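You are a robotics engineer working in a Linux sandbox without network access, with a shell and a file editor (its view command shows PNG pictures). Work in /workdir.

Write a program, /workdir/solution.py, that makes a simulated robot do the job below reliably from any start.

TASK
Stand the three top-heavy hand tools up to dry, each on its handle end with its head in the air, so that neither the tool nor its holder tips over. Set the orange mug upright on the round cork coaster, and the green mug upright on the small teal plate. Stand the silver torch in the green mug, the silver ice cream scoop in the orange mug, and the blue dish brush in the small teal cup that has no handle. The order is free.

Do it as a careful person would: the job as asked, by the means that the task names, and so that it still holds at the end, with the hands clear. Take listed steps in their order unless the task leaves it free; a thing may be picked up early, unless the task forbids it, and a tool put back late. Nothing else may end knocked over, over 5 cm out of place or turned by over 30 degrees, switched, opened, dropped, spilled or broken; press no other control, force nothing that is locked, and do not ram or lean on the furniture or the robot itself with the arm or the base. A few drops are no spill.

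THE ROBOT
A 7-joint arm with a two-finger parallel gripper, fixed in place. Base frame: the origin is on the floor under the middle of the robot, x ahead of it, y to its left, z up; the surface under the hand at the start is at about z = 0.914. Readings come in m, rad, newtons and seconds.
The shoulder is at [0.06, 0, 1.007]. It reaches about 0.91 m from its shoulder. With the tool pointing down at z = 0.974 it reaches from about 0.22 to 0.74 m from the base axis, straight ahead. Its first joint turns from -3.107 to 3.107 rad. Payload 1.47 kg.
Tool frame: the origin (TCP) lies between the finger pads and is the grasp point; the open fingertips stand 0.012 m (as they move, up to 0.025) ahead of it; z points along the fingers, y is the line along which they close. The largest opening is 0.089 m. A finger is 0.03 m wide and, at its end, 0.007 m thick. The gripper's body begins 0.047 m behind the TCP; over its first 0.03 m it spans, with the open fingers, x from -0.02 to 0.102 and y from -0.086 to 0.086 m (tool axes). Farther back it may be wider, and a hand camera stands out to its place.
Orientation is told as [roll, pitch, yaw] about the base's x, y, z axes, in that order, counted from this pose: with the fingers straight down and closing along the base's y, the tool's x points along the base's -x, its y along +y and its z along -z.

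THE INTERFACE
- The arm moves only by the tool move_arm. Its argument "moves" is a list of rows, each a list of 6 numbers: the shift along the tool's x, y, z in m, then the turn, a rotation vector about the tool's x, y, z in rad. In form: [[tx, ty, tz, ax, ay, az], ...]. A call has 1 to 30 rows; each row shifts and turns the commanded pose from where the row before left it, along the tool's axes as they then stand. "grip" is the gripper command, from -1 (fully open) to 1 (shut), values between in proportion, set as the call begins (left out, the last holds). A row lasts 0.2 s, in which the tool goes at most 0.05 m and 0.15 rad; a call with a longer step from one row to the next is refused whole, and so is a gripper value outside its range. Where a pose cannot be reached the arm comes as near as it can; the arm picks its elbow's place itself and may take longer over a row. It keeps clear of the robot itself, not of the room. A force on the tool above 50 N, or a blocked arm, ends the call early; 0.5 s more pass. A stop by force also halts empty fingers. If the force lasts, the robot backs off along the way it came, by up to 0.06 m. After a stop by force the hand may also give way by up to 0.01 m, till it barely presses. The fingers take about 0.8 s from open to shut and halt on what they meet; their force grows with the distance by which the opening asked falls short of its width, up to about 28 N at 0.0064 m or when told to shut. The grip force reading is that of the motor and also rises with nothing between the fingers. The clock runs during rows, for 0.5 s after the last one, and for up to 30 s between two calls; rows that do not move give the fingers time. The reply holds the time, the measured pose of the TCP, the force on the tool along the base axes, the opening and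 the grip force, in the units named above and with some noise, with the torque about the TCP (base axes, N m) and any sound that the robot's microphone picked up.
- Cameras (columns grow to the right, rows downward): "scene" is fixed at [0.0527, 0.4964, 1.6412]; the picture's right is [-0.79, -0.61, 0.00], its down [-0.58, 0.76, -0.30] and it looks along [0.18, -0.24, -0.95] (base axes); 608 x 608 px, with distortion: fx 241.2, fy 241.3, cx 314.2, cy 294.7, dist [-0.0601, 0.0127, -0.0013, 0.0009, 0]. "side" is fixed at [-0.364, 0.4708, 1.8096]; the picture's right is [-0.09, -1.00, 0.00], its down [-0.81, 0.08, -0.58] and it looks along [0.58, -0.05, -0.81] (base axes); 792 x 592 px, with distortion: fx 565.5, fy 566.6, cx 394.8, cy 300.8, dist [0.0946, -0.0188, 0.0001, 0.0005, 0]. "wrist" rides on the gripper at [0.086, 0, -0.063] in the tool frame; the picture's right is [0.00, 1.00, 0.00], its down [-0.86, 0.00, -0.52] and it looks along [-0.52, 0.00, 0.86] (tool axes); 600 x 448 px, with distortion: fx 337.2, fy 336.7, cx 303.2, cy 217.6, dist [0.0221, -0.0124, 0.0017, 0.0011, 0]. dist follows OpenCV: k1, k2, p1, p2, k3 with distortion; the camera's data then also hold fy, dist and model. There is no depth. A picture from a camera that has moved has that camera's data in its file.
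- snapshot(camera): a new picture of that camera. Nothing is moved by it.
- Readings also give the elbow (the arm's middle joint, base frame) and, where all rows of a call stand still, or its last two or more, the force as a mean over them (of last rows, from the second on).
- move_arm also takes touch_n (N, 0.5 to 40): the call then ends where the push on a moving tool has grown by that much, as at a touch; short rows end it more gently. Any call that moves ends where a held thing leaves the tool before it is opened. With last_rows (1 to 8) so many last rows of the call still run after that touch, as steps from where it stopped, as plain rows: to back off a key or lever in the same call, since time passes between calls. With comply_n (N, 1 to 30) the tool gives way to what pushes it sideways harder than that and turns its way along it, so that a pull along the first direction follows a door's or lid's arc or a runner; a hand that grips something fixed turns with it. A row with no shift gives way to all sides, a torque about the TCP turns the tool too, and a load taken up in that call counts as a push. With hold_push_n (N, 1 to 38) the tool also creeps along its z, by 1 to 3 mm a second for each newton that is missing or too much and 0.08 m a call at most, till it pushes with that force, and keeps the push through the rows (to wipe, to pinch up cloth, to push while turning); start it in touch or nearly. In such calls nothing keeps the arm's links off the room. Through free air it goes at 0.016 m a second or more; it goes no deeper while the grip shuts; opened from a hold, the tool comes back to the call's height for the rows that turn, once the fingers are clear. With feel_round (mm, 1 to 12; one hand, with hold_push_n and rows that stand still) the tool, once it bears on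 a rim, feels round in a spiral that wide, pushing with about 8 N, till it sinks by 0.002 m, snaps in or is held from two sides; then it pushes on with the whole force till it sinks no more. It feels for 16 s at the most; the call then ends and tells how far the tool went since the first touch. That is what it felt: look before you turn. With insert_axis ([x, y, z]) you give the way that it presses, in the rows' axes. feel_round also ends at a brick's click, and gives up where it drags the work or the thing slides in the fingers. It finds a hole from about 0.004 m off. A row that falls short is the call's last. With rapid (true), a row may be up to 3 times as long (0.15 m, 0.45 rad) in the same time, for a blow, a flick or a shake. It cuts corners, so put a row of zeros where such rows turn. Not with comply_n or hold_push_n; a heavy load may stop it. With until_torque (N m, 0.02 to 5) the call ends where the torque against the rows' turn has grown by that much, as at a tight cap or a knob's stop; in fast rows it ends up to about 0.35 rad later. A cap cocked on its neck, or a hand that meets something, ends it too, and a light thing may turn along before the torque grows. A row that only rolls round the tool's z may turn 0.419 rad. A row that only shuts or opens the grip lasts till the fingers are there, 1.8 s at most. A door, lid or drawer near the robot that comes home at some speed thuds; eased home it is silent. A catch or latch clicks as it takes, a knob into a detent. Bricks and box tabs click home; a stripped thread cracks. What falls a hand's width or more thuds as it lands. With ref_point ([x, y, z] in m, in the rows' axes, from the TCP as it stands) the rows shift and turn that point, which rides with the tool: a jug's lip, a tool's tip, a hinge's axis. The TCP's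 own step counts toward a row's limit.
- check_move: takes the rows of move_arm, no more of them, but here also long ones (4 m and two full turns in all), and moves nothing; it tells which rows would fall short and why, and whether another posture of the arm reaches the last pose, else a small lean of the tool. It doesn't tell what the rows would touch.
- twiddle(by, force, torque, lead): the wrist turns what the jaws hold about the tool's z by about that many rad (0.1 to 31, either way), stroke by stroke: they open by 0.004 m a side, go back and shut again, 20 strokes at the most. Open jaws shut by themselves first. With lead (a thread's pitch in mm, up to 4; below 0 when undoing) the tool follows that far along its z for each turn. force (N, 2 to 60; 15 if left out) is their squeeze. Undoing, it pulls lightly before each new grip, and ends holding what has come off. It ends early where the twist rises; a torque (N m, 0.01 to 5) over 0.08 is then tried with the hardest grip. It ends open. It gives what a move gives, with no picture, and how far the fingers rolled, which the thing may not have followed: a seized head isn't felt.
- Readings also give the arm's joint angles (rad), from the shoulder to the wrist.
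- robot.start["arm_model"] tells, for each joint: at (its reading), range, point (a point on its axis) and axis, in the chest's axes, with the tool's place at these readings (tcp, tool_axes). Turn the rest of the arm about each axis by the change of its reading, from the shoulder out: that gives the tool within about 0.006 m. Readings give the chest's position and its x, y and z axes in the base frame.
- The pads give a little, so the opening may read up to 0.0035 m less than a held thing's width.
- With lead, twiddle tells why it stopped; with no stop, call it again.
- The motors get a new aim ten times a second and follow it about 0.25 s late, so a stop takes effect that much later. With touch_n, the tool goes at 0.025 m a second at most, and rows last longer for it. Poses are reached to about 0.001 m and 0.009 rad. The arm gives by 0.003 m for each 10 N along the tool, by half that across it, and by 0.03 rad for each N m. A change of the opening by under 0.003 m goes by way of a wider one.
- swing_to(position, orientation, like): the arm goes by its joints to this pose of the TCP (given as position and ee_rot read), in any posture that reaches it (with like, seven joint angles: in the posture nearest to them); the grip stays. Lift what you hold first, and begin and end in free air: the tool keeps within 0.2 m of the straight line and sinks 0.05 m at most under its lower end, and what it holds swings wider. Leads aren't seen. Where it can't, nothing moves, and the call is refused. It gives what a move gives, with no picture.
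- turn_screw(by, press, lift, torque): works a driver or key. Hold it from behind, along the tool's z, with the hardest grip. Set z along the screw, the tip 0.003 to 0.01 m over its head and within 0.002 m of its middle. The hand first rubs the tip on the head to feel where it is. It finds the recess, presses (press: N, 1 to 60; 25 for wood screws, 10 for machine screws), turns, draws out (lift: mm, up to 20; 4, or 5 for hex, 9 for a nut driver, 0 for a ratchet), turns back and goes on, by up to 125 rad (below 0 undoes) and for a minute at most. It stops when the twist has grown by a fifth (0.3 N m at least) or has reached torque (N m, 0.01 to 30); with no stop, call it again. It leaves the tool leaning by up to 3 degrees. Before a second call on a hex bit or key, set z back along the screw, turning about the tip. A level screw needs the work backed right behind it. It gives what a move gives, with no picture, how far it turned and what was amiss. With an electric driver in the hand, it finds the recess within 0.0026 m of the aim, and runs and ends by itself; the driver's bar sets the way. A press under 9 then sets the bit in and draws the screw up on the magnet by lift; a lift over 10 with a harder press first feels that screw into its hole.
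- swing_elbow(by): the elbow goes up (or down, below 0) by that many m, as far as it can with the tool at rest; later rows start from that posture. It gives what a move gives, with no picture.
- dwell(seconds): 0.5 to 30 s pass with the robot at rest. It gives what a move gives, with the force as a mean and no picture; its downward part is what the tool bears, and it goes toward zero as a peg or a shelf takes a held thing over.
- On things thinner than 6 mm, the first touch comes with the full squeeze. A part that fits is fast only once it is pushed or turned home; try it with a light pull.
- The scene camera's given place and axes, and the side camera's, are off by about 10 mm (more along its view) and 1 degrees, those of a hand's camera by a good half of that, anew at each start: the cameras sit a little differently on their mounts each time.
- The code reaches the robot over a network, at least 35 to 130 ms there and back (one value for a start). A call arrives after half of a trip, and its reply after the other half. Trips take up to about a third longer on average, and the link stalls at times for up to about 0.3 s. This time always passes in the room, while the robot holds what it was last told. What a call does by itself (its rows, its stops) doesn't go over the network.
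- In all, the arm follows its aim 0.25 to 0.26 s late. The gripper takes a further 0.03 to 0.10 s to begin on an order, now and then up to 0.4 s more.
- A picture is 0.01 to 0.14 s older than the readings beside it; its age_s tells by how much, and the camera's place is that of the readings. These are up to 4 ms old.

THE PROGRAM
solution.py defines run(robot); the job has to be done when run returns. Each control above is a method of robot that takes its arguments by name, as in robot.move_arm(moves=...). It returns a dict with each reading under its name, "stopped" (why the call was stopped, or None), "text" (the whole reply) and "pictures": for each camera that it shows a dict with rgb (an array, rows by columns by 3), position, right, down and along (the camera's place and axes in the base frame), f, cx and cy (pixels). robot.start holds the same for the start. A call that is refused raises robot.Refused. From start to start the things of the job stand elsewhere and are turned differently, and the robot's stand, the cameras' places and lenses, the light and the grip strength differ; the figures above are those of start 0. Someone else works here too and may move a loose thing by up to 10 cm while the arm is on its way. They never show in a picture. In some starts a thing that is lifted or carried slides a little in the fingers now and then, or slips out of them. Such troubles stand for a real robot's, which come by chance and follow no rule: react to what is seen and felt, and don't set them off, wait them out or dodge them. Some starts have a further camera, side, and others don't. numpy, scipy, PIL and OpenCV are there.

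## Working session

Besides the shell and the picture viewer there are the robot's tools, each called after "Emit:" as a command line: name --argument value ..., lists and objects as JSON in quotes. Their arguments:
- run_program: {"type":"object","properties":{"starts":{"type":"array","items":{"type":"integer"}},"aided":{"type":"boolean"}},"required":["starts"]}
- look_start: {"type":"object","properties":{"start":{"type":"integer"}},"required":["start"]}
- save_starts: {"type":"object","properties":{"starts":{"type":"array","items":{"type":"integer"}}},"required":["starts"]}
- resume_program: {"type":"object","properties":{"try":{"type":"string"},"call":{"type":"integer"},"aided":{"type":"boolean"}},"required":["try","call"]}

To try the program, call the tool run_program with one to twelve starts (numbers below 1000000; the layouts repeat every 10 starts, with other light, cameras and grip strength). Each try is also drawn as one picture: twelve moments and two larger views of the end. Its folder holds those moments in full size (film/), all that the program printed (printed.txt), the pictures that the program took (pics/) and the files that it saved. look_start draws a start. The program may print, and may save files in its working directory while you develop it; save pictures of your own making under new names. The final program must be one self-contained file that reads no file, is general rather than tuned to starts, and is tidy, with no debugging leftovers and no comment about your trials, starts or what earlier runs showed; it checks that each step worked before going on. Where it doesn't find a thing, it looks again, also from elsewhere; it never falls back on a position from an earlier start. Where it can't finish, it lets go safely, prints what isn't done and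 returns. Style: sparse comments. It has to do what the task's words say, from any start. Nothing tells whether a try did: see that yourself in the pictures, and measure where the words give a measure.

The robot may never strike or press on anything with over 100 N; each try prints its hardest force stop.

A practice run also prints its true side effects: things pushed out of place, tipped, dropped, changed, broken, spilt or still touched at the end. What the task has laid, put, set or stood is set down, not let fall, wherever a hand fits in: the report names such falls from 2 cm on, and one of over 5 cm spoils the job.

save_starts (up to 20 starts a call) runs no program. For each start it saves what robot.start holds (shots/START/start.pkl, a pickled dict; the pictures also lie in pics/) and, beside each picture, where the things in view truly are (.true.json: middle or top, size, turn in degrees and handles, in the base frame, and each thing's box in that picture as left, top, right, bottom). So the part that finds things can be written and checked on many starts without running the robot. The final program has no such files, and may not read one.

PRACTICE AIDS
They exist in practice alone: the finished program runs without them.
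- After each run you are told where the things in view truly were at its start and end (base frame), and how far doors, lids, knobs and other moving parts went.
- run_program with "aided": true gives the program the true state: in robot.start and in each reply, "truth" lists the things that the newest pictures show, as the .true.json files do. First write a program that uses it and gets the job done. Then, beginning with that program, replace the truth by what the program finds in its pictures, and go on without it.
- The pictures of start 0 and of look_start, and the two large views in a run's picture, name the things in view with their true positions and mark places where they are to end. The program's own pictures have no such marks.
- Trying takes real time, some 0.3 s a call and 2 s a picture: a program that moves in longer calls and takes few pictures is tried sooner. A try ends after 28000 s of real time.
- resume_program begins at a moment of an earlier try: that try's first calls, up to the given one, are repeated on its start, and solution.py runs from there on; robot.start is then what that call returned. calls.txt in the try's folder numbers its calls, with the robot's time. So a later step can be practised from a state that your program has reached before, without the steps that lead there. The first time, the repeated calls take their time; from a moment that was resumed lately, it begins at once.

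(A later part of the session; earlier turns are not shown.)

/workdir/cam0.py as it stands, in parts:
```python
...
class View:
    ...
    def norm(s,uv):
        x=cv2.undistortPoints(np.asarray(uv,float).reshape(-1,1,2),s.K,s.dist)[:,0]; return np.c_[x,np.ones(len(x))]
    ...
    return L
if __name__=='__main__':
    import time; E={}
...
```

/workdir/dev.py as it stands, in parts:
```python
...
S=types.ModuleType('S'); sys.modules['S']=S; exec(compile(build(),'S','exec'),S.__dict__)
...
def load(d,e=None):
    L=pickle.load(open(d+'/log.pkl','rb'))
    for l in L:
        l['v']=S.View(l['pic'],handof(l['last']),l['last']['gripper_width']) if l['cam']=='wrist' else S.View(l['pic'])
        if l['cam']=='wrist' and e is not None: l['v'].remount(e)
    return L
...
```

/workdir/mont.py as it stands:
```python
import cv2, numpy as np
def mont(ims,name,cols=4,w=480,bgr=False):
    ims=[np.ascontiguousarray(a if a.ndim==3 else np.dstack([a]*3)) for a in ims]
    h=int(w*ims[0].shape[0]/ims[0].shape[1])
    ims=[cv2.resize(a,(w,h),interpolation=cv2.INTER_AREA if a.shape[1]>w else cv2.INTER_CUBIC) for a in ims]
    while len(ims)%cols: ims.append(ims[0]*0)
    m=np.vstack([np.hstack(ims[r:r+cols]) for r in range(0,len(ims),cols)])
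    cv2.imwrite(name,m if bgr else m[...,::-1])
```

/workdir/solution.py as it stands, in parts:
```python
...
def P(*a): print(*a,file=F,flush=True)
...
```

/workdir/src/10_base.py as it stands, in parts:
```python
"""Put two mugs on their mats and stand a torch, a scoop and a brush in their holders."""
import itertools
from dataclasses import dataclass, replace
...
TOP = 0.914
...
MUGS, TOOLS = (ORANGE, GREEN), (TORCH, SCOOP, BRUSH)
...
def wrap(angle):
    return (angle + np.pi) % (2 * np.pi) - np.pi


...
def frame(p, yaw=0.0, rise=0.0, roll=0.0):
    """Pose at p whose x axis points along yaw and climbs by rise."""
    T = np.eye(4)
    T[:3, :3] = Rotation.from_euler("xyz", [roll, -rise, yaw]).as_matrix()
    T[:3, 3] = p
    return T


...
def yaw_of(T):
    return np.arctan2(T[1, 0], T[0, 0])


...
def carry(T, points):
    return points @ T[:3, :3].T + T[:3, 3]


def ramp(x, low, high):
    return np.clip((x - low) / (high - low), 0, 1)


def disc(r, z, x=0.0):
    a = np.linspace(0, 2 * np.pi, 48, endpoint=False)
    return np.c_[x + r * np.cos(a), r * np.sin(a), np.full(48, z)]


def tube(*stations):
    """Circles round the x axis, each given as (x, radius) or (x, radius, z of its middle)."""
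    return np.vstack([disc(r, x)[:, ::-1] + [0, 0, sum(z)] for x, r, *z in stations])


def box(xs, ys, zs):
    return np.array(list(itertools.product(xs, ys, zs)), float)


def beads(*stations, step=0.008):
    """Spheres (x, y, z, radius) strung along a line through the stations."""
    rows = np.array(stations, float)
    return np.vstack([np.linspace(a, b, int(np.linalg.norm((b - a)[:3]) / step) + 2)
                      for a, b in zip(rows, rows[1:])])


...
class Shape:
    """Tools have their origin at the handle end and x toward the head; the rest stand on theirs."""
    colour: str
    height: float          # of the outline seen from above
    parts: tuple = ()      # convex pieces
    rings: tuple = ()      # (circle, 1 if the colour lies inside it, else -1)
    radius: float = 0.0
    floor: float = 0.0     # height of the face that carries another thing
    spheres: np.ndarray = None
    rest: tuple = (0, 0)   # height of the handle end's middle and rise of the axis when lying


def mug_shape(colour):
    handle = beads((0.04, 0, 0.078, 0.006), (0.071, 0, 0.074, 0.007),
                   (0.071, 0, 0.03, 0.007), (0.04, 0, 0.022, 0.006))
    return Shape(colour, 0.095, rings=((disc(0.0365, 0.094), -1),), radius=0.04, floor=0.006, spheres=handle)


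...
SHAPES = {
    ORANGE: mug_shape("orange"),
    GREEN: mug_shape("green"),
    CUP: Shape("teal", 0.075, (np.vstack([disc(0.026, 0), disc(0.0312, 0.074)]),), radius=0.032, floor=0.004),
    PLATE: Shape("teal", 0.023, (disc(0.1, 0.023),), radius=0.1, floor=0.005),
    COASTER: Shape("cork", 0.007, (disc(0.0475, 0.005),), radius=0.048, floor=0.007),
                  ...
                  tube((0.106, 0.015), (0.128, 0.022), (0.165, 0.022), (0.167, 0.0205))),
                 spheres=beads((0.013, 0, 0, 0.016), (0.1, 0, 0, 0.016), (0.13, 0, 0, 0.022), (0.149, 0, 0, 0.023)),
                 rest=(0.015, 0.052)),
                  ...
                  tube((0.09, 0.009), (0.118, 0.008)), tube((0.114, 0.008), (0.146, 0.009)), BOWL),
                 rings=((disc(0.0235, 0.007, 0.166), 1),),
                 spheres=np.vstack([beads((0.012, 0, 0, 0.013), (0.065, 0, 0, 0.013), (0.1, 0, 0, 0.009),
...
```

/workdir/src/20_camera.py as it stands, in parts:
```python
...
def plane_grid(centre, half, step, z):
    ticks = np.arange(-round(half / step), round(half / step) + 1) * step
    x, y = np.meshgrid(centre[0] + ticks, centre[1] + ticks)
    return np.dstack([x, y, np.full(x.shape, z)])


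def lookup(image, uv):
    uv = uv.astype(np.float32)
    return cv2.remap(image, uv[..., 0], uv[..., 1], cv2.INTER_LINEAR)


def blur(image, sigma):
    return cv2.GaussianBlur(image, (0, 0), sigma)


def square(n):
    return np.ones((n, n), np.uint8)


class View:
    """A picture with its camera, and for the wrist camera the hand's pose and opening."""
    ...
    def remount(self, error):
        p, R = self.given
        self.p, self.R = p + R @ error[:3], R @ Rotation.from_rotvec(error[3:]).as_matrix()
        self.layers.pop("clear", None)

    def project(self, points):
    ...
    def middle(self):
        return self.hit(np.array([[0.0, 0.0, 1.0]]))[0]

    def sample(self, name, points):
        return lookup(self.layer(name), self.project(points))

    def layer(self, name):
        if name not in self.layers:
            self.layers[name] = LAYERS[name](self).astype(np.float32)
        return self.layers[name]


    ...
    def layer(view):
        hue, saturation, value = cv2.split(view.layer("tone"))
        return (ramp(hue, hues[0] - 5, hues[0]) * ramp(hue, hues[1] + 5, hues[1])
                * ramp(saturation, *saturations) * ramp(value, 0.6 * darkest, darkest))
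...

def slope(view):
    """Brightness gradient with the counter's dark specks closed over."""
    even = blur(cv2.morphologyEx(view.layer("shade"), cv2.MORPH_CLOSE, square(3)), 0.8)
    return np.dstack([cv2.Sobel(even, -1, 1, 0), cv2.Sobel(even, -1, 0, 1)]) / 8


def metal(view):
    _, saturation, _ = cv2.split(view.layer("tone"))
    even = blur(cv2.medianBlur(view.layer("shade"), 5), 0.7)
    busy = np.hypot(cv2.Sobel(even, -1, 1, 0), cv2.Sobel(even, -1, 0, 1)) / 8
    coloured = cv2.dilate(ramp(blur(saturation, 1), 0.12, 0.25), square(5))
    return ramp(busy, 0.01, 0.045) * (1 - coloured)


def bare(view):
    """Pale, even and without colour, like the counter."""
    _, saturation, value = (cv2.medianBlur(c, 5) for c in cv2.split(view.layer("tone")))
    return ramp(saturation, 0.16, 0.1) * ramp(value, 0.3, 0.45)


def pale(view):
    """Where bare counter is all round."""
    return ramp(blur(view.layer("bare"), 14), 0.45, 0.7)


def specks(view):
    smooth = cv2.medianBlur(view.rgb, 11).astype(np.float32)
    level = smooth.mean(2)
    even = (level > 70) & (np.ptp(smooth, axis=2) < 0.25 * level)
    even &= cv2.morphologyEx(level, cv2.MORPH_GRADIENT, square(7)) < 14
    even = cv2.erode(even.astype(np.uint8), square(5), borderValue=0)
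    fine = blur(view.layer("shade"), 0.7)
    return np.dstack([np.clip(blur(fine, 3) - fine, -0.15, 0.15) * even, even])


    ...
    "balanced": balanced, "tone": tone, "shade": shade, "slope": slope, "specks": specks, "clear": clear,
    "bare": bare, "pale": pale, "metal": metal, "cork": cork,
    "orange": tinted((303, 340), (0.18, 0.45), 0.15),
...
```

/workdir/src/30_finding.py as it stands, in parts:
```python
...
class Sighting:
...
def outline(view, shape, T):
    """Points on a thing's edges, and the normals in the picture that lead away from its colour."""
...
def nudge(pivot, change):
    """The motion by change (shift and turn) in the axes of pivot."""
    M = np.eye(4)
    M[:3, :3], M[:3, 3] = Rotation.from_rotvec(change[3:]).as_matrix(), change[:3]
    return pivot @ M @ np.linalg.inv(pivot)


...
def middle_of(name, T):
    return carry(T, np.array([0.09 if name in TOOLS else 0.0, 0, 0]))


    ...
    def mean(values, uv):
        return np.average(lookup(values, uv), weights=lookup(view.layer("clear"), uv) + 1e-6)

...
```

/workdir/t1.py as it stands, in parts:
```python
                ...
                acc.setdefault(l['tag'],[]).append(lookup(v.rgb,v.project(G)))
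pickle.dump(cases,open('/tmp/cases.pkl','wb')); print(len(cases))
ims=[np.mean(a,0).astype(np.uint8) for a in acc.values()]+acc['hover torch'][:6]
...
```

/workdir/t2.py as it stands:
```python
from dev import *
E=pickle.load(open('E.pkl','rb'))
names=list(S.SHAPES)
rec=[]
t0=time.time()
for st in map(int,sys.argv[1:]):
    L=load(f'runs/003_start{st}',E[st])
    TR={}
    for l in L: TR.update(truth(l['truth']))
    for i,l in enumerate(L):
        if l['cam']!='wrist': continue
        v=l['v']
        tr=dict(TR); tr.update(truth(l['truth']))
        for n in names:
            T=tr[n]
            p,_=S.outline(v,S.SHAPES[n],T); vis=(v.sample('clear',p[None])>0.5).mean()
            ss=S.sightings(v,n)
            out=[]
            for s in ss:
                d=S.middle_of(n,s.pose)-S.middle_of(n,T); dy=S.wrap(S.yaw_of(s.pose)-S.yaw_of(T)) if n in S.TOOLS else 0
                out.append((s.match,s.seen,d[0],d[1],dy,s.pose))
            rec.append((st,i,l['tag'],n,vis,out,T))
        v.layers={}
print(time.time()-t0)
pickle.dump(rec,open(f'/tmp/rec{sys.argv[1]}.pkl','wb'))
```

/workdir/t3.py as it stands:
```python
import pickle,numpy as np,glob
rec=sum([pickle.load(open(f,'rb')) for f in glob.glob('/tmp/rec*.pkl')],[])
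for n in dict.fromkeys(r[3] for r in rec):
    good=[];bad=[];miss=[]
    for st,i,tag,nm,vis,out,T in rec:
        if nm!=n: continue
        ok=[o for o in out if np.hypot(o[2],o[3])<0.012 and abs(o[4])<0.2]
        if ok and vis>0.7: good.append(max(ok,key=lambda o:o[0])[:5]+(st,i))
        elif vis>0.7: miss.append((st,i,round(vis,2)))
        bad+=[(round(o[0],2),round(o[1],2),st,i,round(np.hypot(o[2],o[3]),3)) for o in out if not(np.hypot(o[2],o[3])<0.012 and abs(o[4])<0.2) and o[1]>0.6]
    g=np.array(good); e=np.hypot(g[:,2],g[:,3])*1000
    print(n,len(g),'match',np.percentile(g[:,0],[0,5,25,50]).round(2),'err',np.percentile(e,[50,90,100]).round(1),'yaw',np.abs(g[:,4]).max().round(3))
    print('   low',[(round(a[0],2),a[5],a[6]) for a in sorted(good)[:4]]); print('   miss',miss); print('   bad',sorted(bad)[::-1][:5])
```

View /workdir/v/a.png

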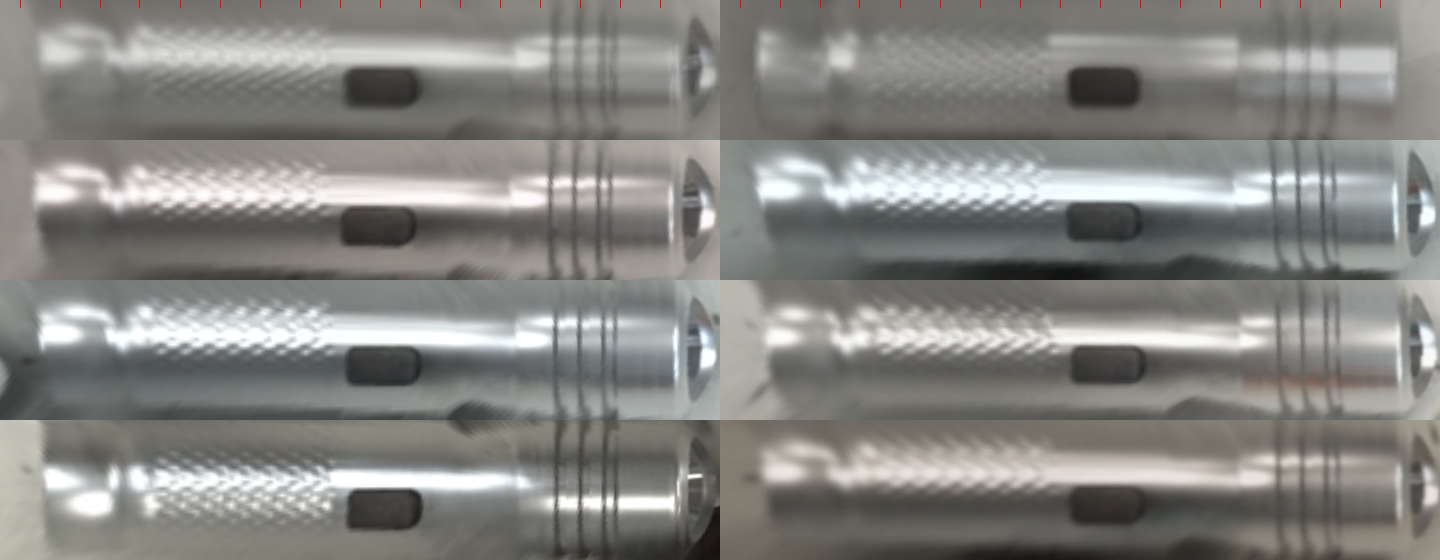

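```bash
cd /workdir; cat > t4.py <<'EOF'
from dev import *
from S import *
cases=pickle.load(open('/tmp/cases.pkl','rb'))
V=[]
for st,tag,n,pic,hand,w,e,T in cases:
    v=View(pic,hand,w); v.remount(e); 
    sh=v.layer('shade'); v.layer('clear')
    a=blur(sh,0.8); 
    f=a-0.9*blur(sh,2.5)
    v.g=np.dstack([cv2.Sobel(f,-1,1,0),cv2.Sobel(f,-1,0,1)])/8
    v.a=blur(sh,0.6)
    v.layers={'clear':v.layers['clear'],'slope':v.layer('slope')}
    V.append(v)
a=0.33
SW=np.array([[s,0.0165*np.sin(a)+w*np.cos(a),0.0165*np.cos(a)-w*np.sin(a)] for s,w in ((0.0815,-.004),(0.0815,.004),(0.083,.0055),(0.098,.0055),(0.0995,.004),(0.0995,-.004),(0.098,-.0055),(0.083,-.0055))])
def pts(v,n,T,P):
    sh=SHAPES[n]
    p,nn=outline(v,replace(sh,rings=()),T); out=[(p,nn,0)]
    ring=SW if n==TORCH else disc(P.get('r',0.0225),0.007,0.166)
    if P['ring']: p,nn=outline(v,replace(sh,parts=(),rings=((ring,1),)),T); out.append((p,nn,1))
    if n==TORCH and P['groove']:
        for s in (0.135,0.141,0.147):
            c=carry(T,tube((s,0.022))); o=c-c.mean(0); keep=((v.p-c)*o).sum(1)/np.linalg.norm(v.p-c,axis=1)/0.022>0.4
            t=v.project(np.roll(c,1,0))-v.project(np.roll(c,-1,0)); t/=np.linalg.norm(t,axis=1,keepdims=True)
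            out.append((c[keep],(t[:,::-1]*[1,-1])[keep],2))
    k=np.concatenate([np.full(len(o[0]),o[2]) for o in out])
    W=np.array([1,P['ring'],P['groove']])[k]/np.bincount(k)[k]
    return np.vstack([o[0] for o in out]),np.vstack([o[1] for o in out]),k,W/W.sum()
def prof(v,uv,nn,k,off,P):
    at=uv[:,None]+nn[:,None]*off[:,None]; N=nn[:,None]
    g=lookup(v.g if P['fine'] else v.layer('slope'),at); ac=(g*N).sum(-1); al=np.abs((g*N[...,::-1]*[1,-1]).sum(-1))
    e=np.clip(np.abs(ac)-al,0,None); e=e/(e+P['half'])
    if P['out']:
        b=np.hypot(ac,al); b=b/(b+P['half']*2)
        e=e-P['out']*np.roll(gaussian_filter1d(b,4,axis=1),-P['gap'],1)
    d=np.clip(lookup(v.a,at+1.5*N)-lookup(v.a,at-1.5*N),0,None); d=d/(d+P.get('dh',0.15))
    l=np.clip(np.minimum(lookup(v.a,at+2*N),lookup(v.a,at-2*N))-lookup(v.a,at),0,None); l=l/(l+0.03)
    return np.choose(k[:,None],[e,d,l])
def fit(v,n,T,P):
    pivot=frame(middle_of(n,T),yaw_of(T)); spans=[0.012,0.012,0,0,0,0.12]
    ways=np.diag(spans)[np.flatnonzero(spans)]
    ticks=np.array(list(itertools.product(np.linspace(-1,1,13),repeat=3)))
    for scale in (1,0.3,0.1):
        p,nn,k,W=pts(v,n,T,P); uv=v.project(p)
        rates=np.stack([((v.project(carry(nudge(pivot,w*0.01),p))-uv)*nn).sum(1) for w in ways],1)*100*scale
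        reach=int(min(np.abs(rates).sum(1).max(),150))+12
        off=np.arange(-2*reach,2*reach+1)/2
        e=prof(v,uv,nn,k,off,P)*lookup(v.layer('clear'),uv[:,None]+nn[:,None]*off[:,None])
        sm=gaussian_filter1d(e,max(np.abs(rates).mean()/5,1),axis=1)
        idx=np.clip(np.rint(2*(rates@ticks.T+reach)).astype(int),0,4*reach)
        val=np.take_along_axis(sm,idx,1); b=(W@val).argmax()
        T=nudge(pivot,scale*ticks[b]@ways)@T
    return T,[val[k==j,b].mean() if (k==j).any() else 0 for j in range(3)]
def test(P,names=(TORCH,SCOOP)):
    rng=np.random.default_rng(0); print(P)
    for nm in names:
        R=[]
        for c,v in zip(cases,V):
            n,T=c[2],c[-1]
            if n!=nm: continue
            T0=nudge(frame(middle_of(n,T),yaw_of(T)),np.r_[rng.uniform(-.007,.007,2),0,0,0,rng.uniform(-.07,.07)])@T
            F,sc=fit(v,n,T0,P); g=np.array([0.13,0,0]); d=carry(np.linalg.inv(T)@F,g)-g
            R.append([d[0]*1000,d[1]*1000,wrap(yaw_of(F)-yaw_of(T))*100]+sc)
        R=np.array(R); print('  ',nm[:6],'mean',R[:,:3].mean(0).round(1),'sd',R[:,:3].std(0).round(1),'max',np.abs(R[:,:3]).max(0).round(1),'score min',R[:,3:].min(0).round(2),'med',np.median(R[:,3:],0).round(2))
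if __name__=='__main__':
    B=dict(ring=0,groove=0,fine=0,half=0.01,out=0,gap=12)
    for ch in ({},dict(fine=1),dict(fine=1,out=0.7),dict(fine=1,out=0.7,groove=0.5,ring=0.5),dict(fine=1,out=0,groove=0.5,ring=0.5),dict(fine=1,out=0.7,groove=0.5,half=0.005),dict(fine=0,out=0.7,groove=0.5,half=0.005)):
        test({**B,**ch})
EOF
time python t4.py
```

```text
{'ring': 0, 'groove': 0, 'fine': 0, 'half': 0.01, 'out': 0, 'gap': 12}
   torch mean [-0.6  1.7  1.4] sd [3.  4.6 3. ] max [ 6.8 17.4 17.4] score min [0.56 0.   0.  ] med [0.69 0.   0.  ]
   ice cr mean [ 0.1  1.3 -1.4] sd [2.3 3.1 2.5] max [6.4 7.1 7.2] score min [0.62 0.   0.  ] med [0.75 0.   0.  ]
{'ring': 0, 'groove': 0, 'fine': 1, 'half': 0.01, 'out': 0, 'gap': 12}
   torch mean [-0.3 -0.2  0.8] sd [2.2 0.7 0.4] max [6.1 1.7 2. ] score min [0.5 0.  0. ] med [0.6 0.  0. ]
   ice cr mean [ 0.6  0.8 -1.1] sd [1.6 1.7 1.7] max [6.2 6.7 4.3] score min [0.55 0.   0.  ] med [0.69 0.   0.  ]
{'ring': 0, 'groove': 0, 'fine': 1, 'half': 0.01, 'out': 0.7, 'gap': 12}
   torch mean [-0.3 -0.3  0.8] sd [1.8 0.7 0.4] max [3.2 1.7 1.8] score min [0.33 0.   0.  ] med [0.41 0.   0.  ]
   ice cr mean [ 0.6  1.  -1.3] sd [1.5 1.7 1.6] max [5.4 6.1 4.8] score min [0.35 0.   0.  ] med [0.45 0.   0.  ]
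{'ring': 0.5, 'groove': 0.5, 'fine': 1, 'half': 0.01, 'out': 0.7, 'gap': 12}
   torch mean [-0.4 -0.4  0.6] sd [1.1 0.7 0.4] max [2.5 1.9 1.5] score min [0.32 0.5  0.17] med [0.4  0.73 0.6 ]
   ice cr mean [ 0.8  0.7 -1.5] sd [1.2 1.1 1.9] max [4.2 3.3 5.5] score min [0.35 0.31 0.  ] med [0.45 0.56 0.  ]
{'ring': 0.5, 'groove': 0.5, 'fine': 1, 'half': 0.01, 'out': 0, 'gap': 12}
   torch mean [-0.4 -0.4  0.6] sd [1.1 0.7 0.4] max [2.5 1.9 1.5] score min [0.48 0.5  0.16] med [0.6  0.74 0.61]
   ice cr mean [ 0.8  0.5 -1.5] sd [1.1 1.1 1.9] max [4.4 3.3 5.5] score min [0.53 0.3  0.  ] med [0.68 0.56 0.  ]
{'ring': 0, 'groove': 0.5, 'fine': 1, 'half': 0.005, 'out': 0.7, 'gap': 12}
   torch mean [-0.5 -0.2  0.7] sd [1.1 0.7 0.6] max [2.7 1.9 2. ] score min [0.31 0.   0.17] med [0.4  0.   0.62]
   ice cr mean [ 0.8  0.9 -1.1] sd [1.5 1.8 1.9] max [5.2 6.7 4.6] score min [0.36 0.   0.  ] med [0.45 0.   0.  ]
{'ring': 0, 'groove': 0.5, 'fine': 0, 'half': 0.005, 'out': 0.7, 'gap': 12}
   torch mean [-0.6  0.5  0.3] sd [2.8 2.8 2. ] max [16.2 12.6  5.8] score min [0.19 0.   0.11] med [0.3 0.  0.6]
   ice cr mean [ 0.8  1.2 -0.2] sd [2.7 3.1 3.7] max [6.5 7.  9.2] score min [0.3 0.  0. ] med [0.37 0.   0.  ]
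real	0m49.389s
user	1m17.821s
sys	0m8.550s
```

```bash
cd /workdir; cat > t1.py <<'EOF'
from t4 import *
P=dict(ring=0.5,groove=0.5,fine=1,half=0.01,out=0,gap=12)
R=[]
for c,v in zip(cases,V):
    n,T=c[2],c[-1]
    if n!=SCOOP: continue
    F,sc=fit(v,n,T,P); g=np.array([[0.0,0,0],[0.166,0,0]]); d=carry(np.linalg.inv(T)@F,g)-g
    s,w=np.meshgrid(np.arange(-0.02,0.215,0.0005),np.arange(-0.035,0.035,0.0005))
    G=carry(T,np.dstack([s,w,0*s])); im=lookup(v.rgb,v.project(G))
    for TT,col in ((T,(255,0,0)),(F,(0,255,0))):
        p=pts(v,n,TT,P)[0]
        Ti=np.linalg.inv(T); q=carry(Ti,p); cc=carry(Ti,v.p); q=cc+(q-cc)*(cc[2]/(cc[2]-q[:,2]))[:,None]
        for a in q: cv2.circle(im,(int(round((a[0]+0.02)/0.0005)),int(round((a[1]+0.035)/0.0005))),0,col,-1)
    cv2.putText(im,f'{c[0]} {c[1][:8]} {(d[:,:2]*1000).round().ravel()}',(5,14),0,0.45,(255,255,0))
    R.append((np.abs(d[:,:2]).max(),im))
R.sort(key=lambda r:-r[0])
mont([r[1] for r in R[:9]+R[-3:]],'v/a.png',cols=3,w=640)
EOF
python t1.py
```

```text
(no output)
```

View /workdir/v/a.png

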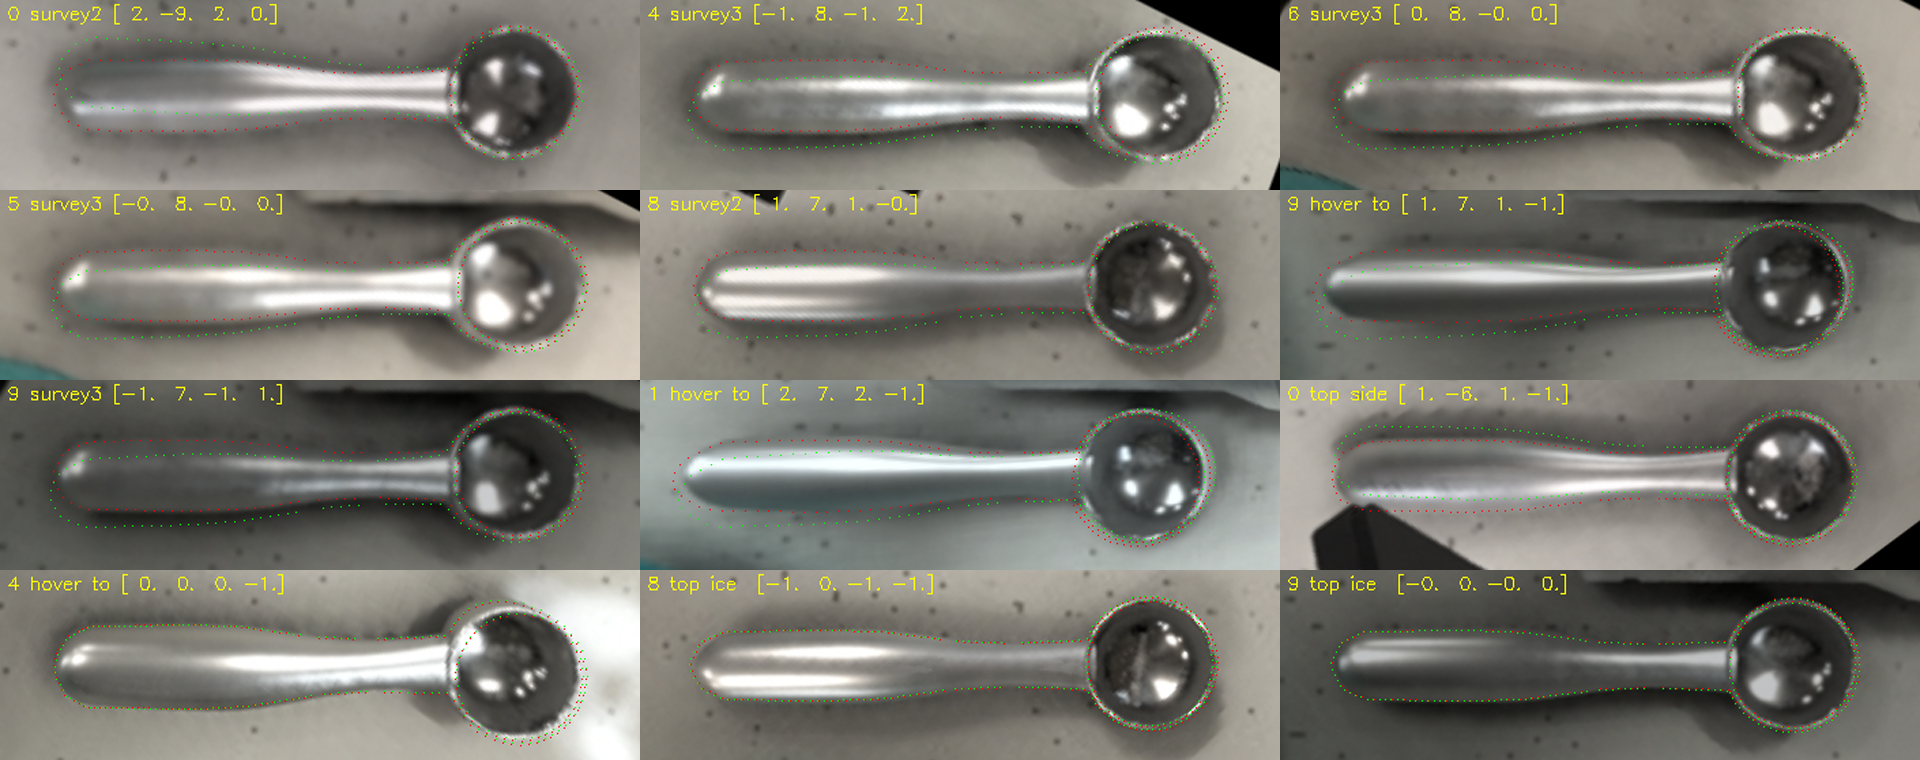

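```bash
cd /workdir; python - <<'EOF'
s=open('t4.py').read()
s=s.replace("e=np.clip(np.abs(ac)-al,0,None); e=e/(e+P['half'])","e=np.clip(np.abs(ac)-al,0,None); e=e/(e+P['half'])*np.where(ac<0,1,P['neg'])")
s=s.replace("    v.a=blur(sh,0.6)\n","    v.a=blur(sh,0.6); v.sh=sh\n")
s=s[:s.index("if __name__")]+'''
def setg(a,b,k):
    print('G',a,b,k)
    for v in V:
        f=blur(v.sh,a)-k*blur(v.sh,b); v.g=np.dstack([cv2.Sobel(f,-1,1,0),cv2.Sobel(f,-1,0,1)])/8
if __name__=='__main__':
    B=dict(ring=0.5,groove=0.5,fine=1,half=0.01,out=0,gap=12,neg=0.5)
    for g in ((0.8,2.5,0.9),(0.7,1.6,1.0),(0.8,2.5,1.0)):
      setg(*g)
      for ch in ({},dict(neg=0.0),dict(neg=1,half=0.004),dict(neg=0.5,half=0.004)):
        test({**B,**ch},(SCOOP,))
'''
open('t4.py','w').write(s)
EOF
python t4.py | cut -c1-170
```

```text
G 0.8 2.5 0.9
{'ring': 0.5, 'groove': 0.5, 'fine': 1, 'half': 0.01, 'out': 0, 'gap': 12, 'neg': 0.5}
   ice cr mean [ 0.8  0.3 -1.1] sd [1.1 0.8 1.4] max [4.2 2.4 5.1] score min [0.5  0.32 0.  ] med [0.63 0.56 0.  ]
{'ring': 0.5, 'groove': 0.5, 'fine': 1, 'half': 0.01, 'out': 0, 'gap': 12, 'neg': 0.0}
   ice cr mean [ 0.9  0.3 -1. ] sd [1.  0.7 1.5] max [3.8 2.4 6.1] score min [0.43 0.32 0.  ] med [0.59 0.55 0.  ]
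{'ring': 0.5, 'groove': 0.5, 'fine': 1, 'half': 0.004, 'out': 0, 'gap': 12, 'neg': 1}
   ice cr mean [ 0.9  0.5 -1.5] sd [1.6 1.2 2. ] max [8.  3.8 5.4] score min [0.68 0.29 0.  ] med [0.79 0.56 0.  ]
{'ring': 0.5, 'groove': 0.5, 'fine': 1, 'half': 0.004, 'out': 0, 'gap': 12, 'neg': 0.5}
   ice cr mean [ 0.9  0.3 -1.1] sd [1.1 0.7 1.4] max [4.2 2.4 5.2] score min [0.61 0.32 0.  ] med [0.73 0.55 0.  ]
G 0.7 1.6 1.0
{'ring': 0.5, 'groove': 0.5, 'fine': 1, 'half': 0.01, 'out': 0, 'gap': 12, 'neg': 0.5}
   ice cr mean [ 0.7  0.4 -1.2] sd [1.  0.8 1.4] max [4.4 2.2 5.5] score min [0.43 0.31 0.  ] med [0.55 0.55 0.  ]
{'ring': 0.5, 'groove': 0.5, 'fine': 1, 'half': 0.01, 'out': 0, 'gap': 12, 'neg': 0.0}
   ice cr mean [ 0.7  0.3 -0.9] sd [1.1 0.8 1.2] max [4.6 2.2 5.2] score min [0.38 0.32 0.  ] med [0.52 0.55 0.  ]
{'ring': 0.5, 'groove': 0.5, 'fine': 1, 'half': 0.004, 'out': 0, 'gap': 12, 'neg': 1}
   ice cr mean [ 0.6  0.5 -1.5] sd [1.2 1.  1.8] max [4.5 2.5 5.6] score min [0.6 0.3 0. ] med [0.74 0.56 0.  ]
{'ring': 0.5, 'groove': 0.5, 'fine': 1, 'half': 0.004, 'out': 0, 'gap': 12, 'neg': 0.5}
   ice cr mean [ 0.7  0.4 -1.2] sd [1.  0.8 1.4] max [4.6 2.2 5.5] score min [0.55 0.31 0.  ] med [0.67 0.56 0.  ]
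G 0.8 2.5 1.0
{'ring': 0.5, 'groove': 0.5, 'fine': 1, 'half': 0.01, 'out': 0, 'gap': 12, 'neg': 0.5}
   ice cr mean [ 0.8  0.3 -1.2] sd [1.1 0.8 1.4] max [4.6 2.4 5.1] score min [0.49 0.32 0.  ] med [0.62 0.56 0.  ]
{'ring': 0.5, 'groove': 0.5, 'fine': 1, 'half': 0.01, 'out': 0, 'gap': 12, 'neg': 0.0}
   ice cr mean [ 0.8  0.3 -1. ] sd [1.  0.7 1.5] max [3.8 2.3 5.9] score min [0.43 0.32 0.  ] med [0.57 0.55 0.  ]
{'ring': 0.5, 'groove': 0.5, 'fine': 1, 'half': 0.004, 'out': 0, 'gap': 12, 'neg': 1}
   ice cr mean [ 0.8  0.5 -1.5] sd [1.2 1.1 1.9] max [4.5 3.4 5.5] score min [0.67 0.31 0.  ] med [0.78 0.56 0.  ]
{'ring': 0.5, 'groove': 0.5, 'fine': 1, 'half': 0.004, 'out': 0, 'gap': 12, 'neg': 0.5}
   ice cr mean [ 0.8  0.3 -1.1] sd [1.  0.8 1.4] max [4.  2.4 5.1] score min [0.61 0.32 0.  ] med [0.72 0.56 0.  ]
```

```bash
cd /workdir; python - <<'EOF'
s=open('/workdir/src/20_camera.py').read()
a=s.index('def slope(view):'); b=s.index('def bare(view):')
s=s[:a]+'''def slope(view):
    """Gradient of the fine detail, in which soft shadows hardly show."""
    fine = blur(view.layer("shade"), 0.8) - 0.9 * blur(view.layer("shade"), 2.5)
    return np.dstack([cv2.Sobel(fine, -1, 1, 0), cv2.Sobel(fine, -1, 0, 1)]) / 8


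def metal(view):
    """Colourless fine detail, other than specks, with bare counter round it."""
    even = cv2.morphologyEx(blur(view.layer("shade"), 0.6), cv2.MORPH_CLOSE, square(5))
    busy = ramp(blur(np.abs(blur(even, 0.7) - blur(even, 1.6)), 1.0), 0.003, 0.009)
    coloured = cv2.dilate(ramp(blur(view.layer("tone")[..., 1], 1), 0.12, 0.25), square(7))
    return (blur(cv2.morphologyEx(busy, cv2.MORPH_CLOSE, square(5)), 1) * (1 - coloured)
            * ramp(blur(view.layer("bare"), 10), 0.4, 0.7))


'''+s[b:]
a=s.index('def pale(view):'); b=s.index('def specks(view):')
s=s[:a]+s[b:]
s=s.replace(' "pale": pale,','')
open('/workdir/src/20_camera.py','w').write(s)

s=open('/workdir/src/10_base.py').read()
s=s.replace('''    rings: tuple = ()      # (circle, 1 if the colour lies inside it, else -1)
''','''    hollows: tuple = ()    # loops with the colour outside them or, on metal, darkness inside
    grooves: tuple = ()    # dark circles round the axis
''').replace("rings=((disc(0.0365, 0.094), -1),)","hollows=(disc(0.0365, 0.094),)").replace("rings=((disc(0.0235, 0.007, 0.166), 1),),","hollows=(disc(0.0225, 0.007, 0.166),),")
s=s.replace('''                 spheres=beads((0.013, 0, 0, 0.016)''','''                 hollows=(carry(frame((0, 0, 0), roll=-0.33), box((0.082, 0.099), (-0.005, 0.005), (0.0165,))),),
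                 grooves=tuple(tube((x, 0.022)) for x in (0.135, 0.141, 0.147)),
                 spheres=beads((0.013, 0, 0, 0.016)''')
open('/workdir/src/10_base.py','w').write(s)
EOF
cat > src/30_finding.py <<'EOF'


# ---------------------------------------------------------------- finding things

CONTOUR, HOLLOW, GROOVE = range(3)


@dataclass
class Sighting:
    pose: np.ndarray
    match: float           # how well the visible outline lies on edges of the right kind, 0 to 1
    seen: float            # share of the outline that is visible

    @property
    def merit(self):
        return self.match * min(self.seen + 0.15, 1)


def silhouettes(view, parts, T):
    """Each convex part's outline as a loop of points in the room."""
    placed = [carry(T, part) for part in parts]
    return [p[cv2.convexHull(view.project(p).astype(np.float32), returnPoints=False)[:, 0]] for p in placed]


def covered(view, loops, uv, grow=0.0):
    """Which picture points lie inside any of the loops."""
    result = np.zeros(uv.shape[:-1], bool)
    for loop in loops:
        corners = view.project(loop)
        sides = np.roll(corners, -1, 0) - corners
        inward = sides[:, ::-1] * [-1, 1] / (np.linalg.norm(sides, axis=1, keepdims=True) + 1e-9)
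        result |= (uv @ inward.T - (corners * inward).sum(1) > -grow).all(-1)
    return result


def trace(view, loop):
    """Evenly spaced points on a loop, and its outward normals in the picture."""
    closed = np.vstack([loop, loop[:1]])
    sides = np.diff(view.project(closed), axis=0)
    length = np.r_[0, np.cumsum(np.linalg.norm(sides, axis=1))]
    at = np.linspace(0, length[-1], int(np.clip(length[-1] / 4, 12, 120)), endpoint=False)
    normals = sides[np.searchsorted(length[:-1], at, "right") - 1][:, ::-1] * [1, -1] + 1e-9
    return (np.stack([np.interp(at, length, closed[:, k]) for k in range(3)], 1),
            normals / np.linalg.norm(normals, axis=1, keepdims=True))


def outline(view, shape, T):
    """Points on a thing's edges, their normals in the picture and their kinds."""
    hulls, pieces = silhouettes(view, shape.parts, T), []
    for hull in hulls:
        p, n = trace(view, hull)
        keep = ~covered(view, [other for other in hulls if other is not hull], view.project(p), 0.5)
        pieces.append((p[keep], n[keep], CONTOUR))
    for loop in silhouettes(view, shape.hollows, T):
        pieces.append((*trace(view, loop), HOLLOW))
    for loop in shape.grooves:
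        p = carry(T, loop)
        across = (view.project(np.roll(p, 1, 0)) - view.project(np.roll(p, -1, 0)))[:, ::-1] * [1, -1] + 1e-9
        facing = (p - p.mean(0)) @ (view.p - p.mean(0))
        keep = facing > 0.4 * facing.max()
        pieces.append((p[keep], across[keep] / np.linalg.norm(across[keep], axis=1, keepdims=True), GROOVE))
    points, normals, kinds = zip(*pieces)
    return np.vstack(points), np.vstack(normals), np.repeat(kinds, [len(p) for p in points])


def edge_profiles(view, colour, at, normals, kinds):
    """How much each picture point looks like an edge of its kind, 0 to 1."""
    n = normals[:, None]

    def soft(x, half):
        return np.maximum(x, 0) / (np.abs(x) + half)

    def beside(name, pixels):
        return lookup(view.layer(name), at + pixels * n)

    if colour != "metal":
        reach = np.where(kinds == HOLLOW, -1, 1)[:, None, None] * (2.5 if colour == "cork" else 1.5)
        return np.clip(beside(colour, -reach) - beside(colour, reach), 0, 1)
    slopes = beside("slope", 0)
    across, along = (slopes * n).sum(-1), (slopes * n[..., ::-1] * [1, -1]).sum(-1)
    inner, outer = beside("shade", -1.8), beside("shade", 1.8)
    return np.choose(kinds[:, None], [soft(np.abs(across) - np.abs(along), 0.01) * np.where(across < 0, 1, 0.4),
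                                      soft(outer - inner, 0.15),
                                      soft(np.minimum(inner, outer) - beside("shade", 0), 0.03)])


def nudge(pivot, change):
    """The motion by change (shift and turn) in the axes of pivot."""
    M = np.eye(4)
    M[:3, :3], M[:3, 3] = Rotation.from_rotvec(change[3:]).as_matrix(), change[:3]
    return pivot @ M @ np.linalg.inv(pivot)


def fit_outline(view, shape, T, pivot, spans):
    """Move T within spans (shifts and turns about pivot) till the outline lies on the picture's edges."""
    ways = np.diag(spans)[np.flatnonzero(spans)]
    ticks = np.array(list(itertools.product(np.linspace(-1, 1, 13), repeat=len(ways))), np.float32)
    for scale in (1, 0.3, 0.1):
        points, normals, kinds = outline(view, shape, T)
        uv = view.project(points)
        rates = np.stack([((view.project(carry(nudge(pivot, way * 0.01), points)) - uv) * normals).sum(1)
                          for way in ways], 1).astype(np.float32) * 100 * scale
        reach = int(min(np.abs(rates).sum(1).max(), 150)) + 3
        at = uv[:, None] + normals[:, None] * np.arange(-2 * reach, 2 * reach + 1)[:, None] / 2
        visible = lookup(view.layer("clear"), at)
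        edges = edge_profiles(view, shape.colour, at, normals, kinds) * visible
        edges = gaussian_filter1d(edges, np.clip(np.abs(rates).mean() / 5, 1, 12), axis=1)
        index = np.clip(2 * (rates @ ticks.T + reach) + 0.5, 0, 4 * reach).astype(np.int32)
        weights = np.array([1, 0.4, 0.5])[kinds] / np.bincount(kinds)[kinds]
        best = (weights @ np.take_along_axis(edges, index, 1) - 0.001 * (ticks ** 2).sum(1)).argmax()
        T = nudge(pivot, scale * ticks[best] @ ways) @ T
    rows = np.arange(len(points))
    shown, found = visible[rows, index[:, best]] > 0.5, edges[rows, index[:, best]]
    if shape.colour == "metal":
        contour, hollow, groove = (found[shown & (kinds == k)].sum() / max((shown & (kinds == k)).sum(), 8)
                                   for k in range(3))
        fit_outline.dbg = contour, hollow, groove
        match = ramp(contour, 0.2, 0.55) * ramp(max(hollow, groove), 0.1, 0.45)
    else:
        match = ramp(found[shown], 0, 0.55).sum() / max(shown.sum(), 1)
    return Sighting(T, float(match), float(shown.mean()))


def resting(name, p, yaw=0.0, floor=TOP):
    height, rise = SHAPES[name].rest
    return frame([p[0], p[1], floor + height], yaw, rise)


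def middle_of(name, T):
    return carry(T, np.array([0.09 if name in TOOLS else 0.0, 0, 0]))


@functools.lru_cache(None)
def template(name, yaw, step):
    """A thing from above: positive where its colour is, negative beside that."""
    shape = SHAPES[name]
    n = int(((shape.radius or 0.1) + 0.02) / step)
    inside = np.zeros((2 * n + 1, 2 * n + 1), np.uint8)
    if name in MUGS:
        r = np.hypot(*np.mgrid[-n:n + 1, -n:n + 1]) * step
        inside, beside = np.abs(r - 0.0385) < 0.002, np.abs(r - 0.03) < 0.004
    else:
        T = frame(np.zeros(3), yaw)
        for part in shape.parts:
            xy = (carry(T, part) - middle_of(name, T))[:, :2] / step + n
            cv2.fillConvexPoly(inside, cv2.convexHull(np.rint(xy * 16).astype(np.int32)), 1, shift=4)
        gap = cv2.distanceTransform(1 - inside, cv2.DIST_L2, 3) * step
        beside = (gap > 0.004) & (gap < 0.015)
    return (inside / inside.sum() - 0.8 * beside / beside.sum()).astype(np.float32)


def guesses(view, name, centre, half, floor):
    """Rough poses at which the view, spread out flat, looks like the thing."""
    shape, step = SHAPES[name], 0.002 if name in MUGS else 0.004
    grid = plane_grid(centre, half + 0.12, step, floor + shape.height)
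    flat = view.sample(shape.colour, grid) * view.sample("clear", grid)
    if flat.sum() * step ** 2 < 0.0004:
        return
    yaws = np.linspace(0, 2 * np.pi, 40, endpoint=False) if name in TOOLS else np.zeros(1)
    scores = np.stack([cv2.filter2D(flat, -1, template(name, yaw, step), borderType=cv2.BORDER_CONSTANT)
                       for yaw in yaws])
    scores *= np.linalg.norm(grid[..., :2] - centre[:2], axis=2) < half
    least = max(0.4 * scores.max(), 0.2)
    for _ in range(6 if shape.colour == "metal" else 3):
        k, i, j = np.unravel_index(scores.argmax(), scores.shape)
        if scores[k, i, j] < least:
            return
        yield resting(name, grid[i, j] - middle_of(name, frame(np.zeros(3), yaws[k])), yaws[k], floor)
        scores[np.abs(wrap(yaws - yaws[k])) < 0.5] *= np.linalg.norm(grid - grid[i, j], axis=2) > 0.025


def settle(view, name, T):
    """Fit a thing that rests on a level face, starting from pose T."""
    spans = [0.018, 0.01, 0, 0, 0, 0.13] if name in TOOLS else [0.012, 0.012, 0, 0, 0, 0]
    sighting = fit_outline(view, SHAPES[name], T, frame(middle_of(name, T), yaw_of(T)), spans)
    sighting.dbg = getattr(fit_outline, 'dbg', None)
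    return sighting


def sightings(view, name, centre=None, half=0.36, floor=TOP):
    centre = view.middle() if centre is None else centre
    return [settle(view, name, T) for T in guesses(view, name, centre, half, floor)]


def handle_yaw(views, name, T):
    """The turn of a mug that puts its handle where the views show its colour."""
    shape, yaws = SHAPES[name], np.linspace(-np.pi, np.pi, 120, endpoint=False)
    handles = np.stack([carry(frame(T[:3, 3], yaw), shape.spheres[:, :3]) for yaw in yaws])
    votes = np.zeros(len(yaws))
    for view in views:
        body = silhouettes(view, [np.vstack([disc(0.04, 0), disc(0.04, 0.095)])], T)
        free = ~covered(view, body, view.project(handles), 3) * view.sample("clear", handles)
        votes += (free * (view.sample(shape.colour, handles) - 0.4)).sum(1)
    return yaws[gaussian_filter1d(votes, 1, mode="wrap").argmax()]
EOF
sed -i 's/^import itertools/import functools\nimport itertools/' src/10_base.py
python - <<'EOF'
s=open('/workdir/t2.py').read()
s=s.replace("p,_=S.outline(v,S.SHAPES[n],T); vis=(v.sample('clear',p[None])>0.5).mean()","p=S.outline(v,S.SHAPES[n],T)[0]; vis=(v.sample('clear',p[None])>0.5).mean() if len(p) else 0")
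s=s.replace("dy,s.pose))","dy,s.pose,s.dbg))").replace("names=list(S.SHAPES)","import os; cv2.setNumThreads(1); names=[n for n in S.SHAPES if os.environ.get('N','') in S.SHAPES[n].colour]")
open('/workdir/t2.py','w').write(s)
EOF
rm /tmp/rec*; export OMP_NUM_THREADS=1 OPENBLAS_NUM_THREADS=1; python t2.py 0 1 2 3 4 & python t2.py 5 6 7 8 9; wait; python t3.py | sed 's/np.float64//g'
```

```text
180.90430355072021
187.82390332221985
orange mug 35 match [0.88 0.91 0.94 0.96] err [1.1 1.9 3. ] yaw 0.0
   low [(0.88, 6, 0), (0.9, 8, 0), (0.91, 7, 5), (0.91, 2, 5)]
   miss []
   bad [(0.31, 0.68, 6, 2, (0.075)), (0.2, 0.82, 3, 9, (0.081)), (0.19, 1.0, 4, 2, (0.078)), (0.17, 1.0, 3, 0, (0.11)), (0.15, 0.78, 3, 15, (0.122))]
green mug 23 match [0.85 0.88 0.92 0.93] err [1.  1.8 3. ] yaw 0.0
   low [(0.85, 5, 0), (0.88, 2, 1), (0.88, 1, 0), (0.9, 7, 0)]
   miss []
   bad [(0.34, 1.0, 4, 0, (0.58)), (0.32, 1.0, 3, 0, (0.556)), (0.29, 0.81, 1, 11, (0.024)), (0.28, 1.0, 9, 0, (0.548)), (0.25, 0.68, 4, 13, (0.026))]
teal cup 40 match [0.64 0.76 0.88 0.95] err [1.1 2.2 2.4] yaw 0.0
   low [(0.64, 5, 11), (0.75, 3, 11), (0.76, 1, 1), (0.81, 6, 6)]
   miss [(1, 11, (0.71))]
   bad [(0.61, 0.79, 1, 11, (0.017)), (0.36, 1.0, 4, 2, (0.541)), (0.36, 0.74, 7, 15, (0.569)), (0.35, 1.0, 9, 2, (0.783)), (0.34, 0.61, 5, 15, (0.633))]
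teal plate 38 match [0.32 0.85 0.95 1.  ] err [1.4 3.8 5.9] yaw 0.0
   low [(0.32, 8, 14), (0.74, 3, 8), (0.86, 5, 14), (0.9, 5, 8)]
   miss []
   bad [(0.42, 0.71, 9, 9, (0.016)), (0.37, 0.89, 0, 9, (0.013)), (0.29, 1.0, 9, 14, (0.013)), (0.24, 0.87, 1, 14, (0.012)), (0.24, 0.77, 5, 9, (0.017))]
cork coaster 54 match [0.7  0.98 1.   1.  ] err [1.3 2.6 4.5] yaw 0.0
   low [(0.7, 3, 9), (0.97, 3, 15), (0.97, 3, 14), (0.99, 3, 8)]
   miss []
   bad [(0.66, 1.0, 0, 0, (0.337)), (0.47, 1.0, 9, 11, (0.013)), (0.33, 1.0, 0, 5, (0.377)), (0.32, 0.72, 1, 3, (0.014)), (0.26, 1.0, 0, 5, (0.361))]
torch 41 match [0.61 0.67 0.77 0.84] err [1.4 2.5 4.7] yaw 0.022
   low [(0.61, 8, 10), (0.67, 6, 9), (0.67, 3, 9), (0.7, 3, 10)]
   miss [(2, 15, (0.75)), (4, 1, (1.0)), (7, 15, (0.81)), (8, 14, (0.81))]
   bad [(0.79, 0.73, 2, 2, (0.154)), (0.77, 1.0, 1, 1, (0.016)), (0.68, 1.0, 5, 1, (0.009)), (0.68, 0.72, 0, 3, (0.015)), (0.68, 0.65, 6, 7, (0.597))]
ice cream scoop 57 match [0.56 0.88 1.   1.  ] err [1.4 2.8 5.1] yaw 0.072
   low [(0.56, 1, 1), (0.76, 5, 1), (0.85, 3, 9), (0.89, 5, 14)]
   miss [(0, 9, (1.0)), (2, 9, (0.81)), (6, 1, (0.9)), (8, 9, (0.79)), (9, 1, (0.73))]
   bad [(0.71, 0.83, 6, 1, (0.162)), (0.68, 1.0, 2, 15, (0.121)), (0.68, 0.87, 2, 9, (0.014)), (0.67, 0.85, 2, 1, (0.121)), (0.63, 1.0, 7, 3, (0.504))]
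dish brush 40 match [0.94 0.96 0.98 0.99] err [1.  1.8 2.7] yaw 0.02
   low [(0.94, 1, 5), (0.95, 3, 13), (0.96, 1, 7), (0.96, 1, 11)]
   miss []
   bad [(0.76, 0.83, 6, 5, (0.021)), (0.72, 1.0, 8, 12, (0.013)), (0.72, 0.91, 3, 13, (0.017)), (0.69, 1.0, 9, 1, (0.017)), (0.69, 0.79, 0, 5, (0.017))]
```

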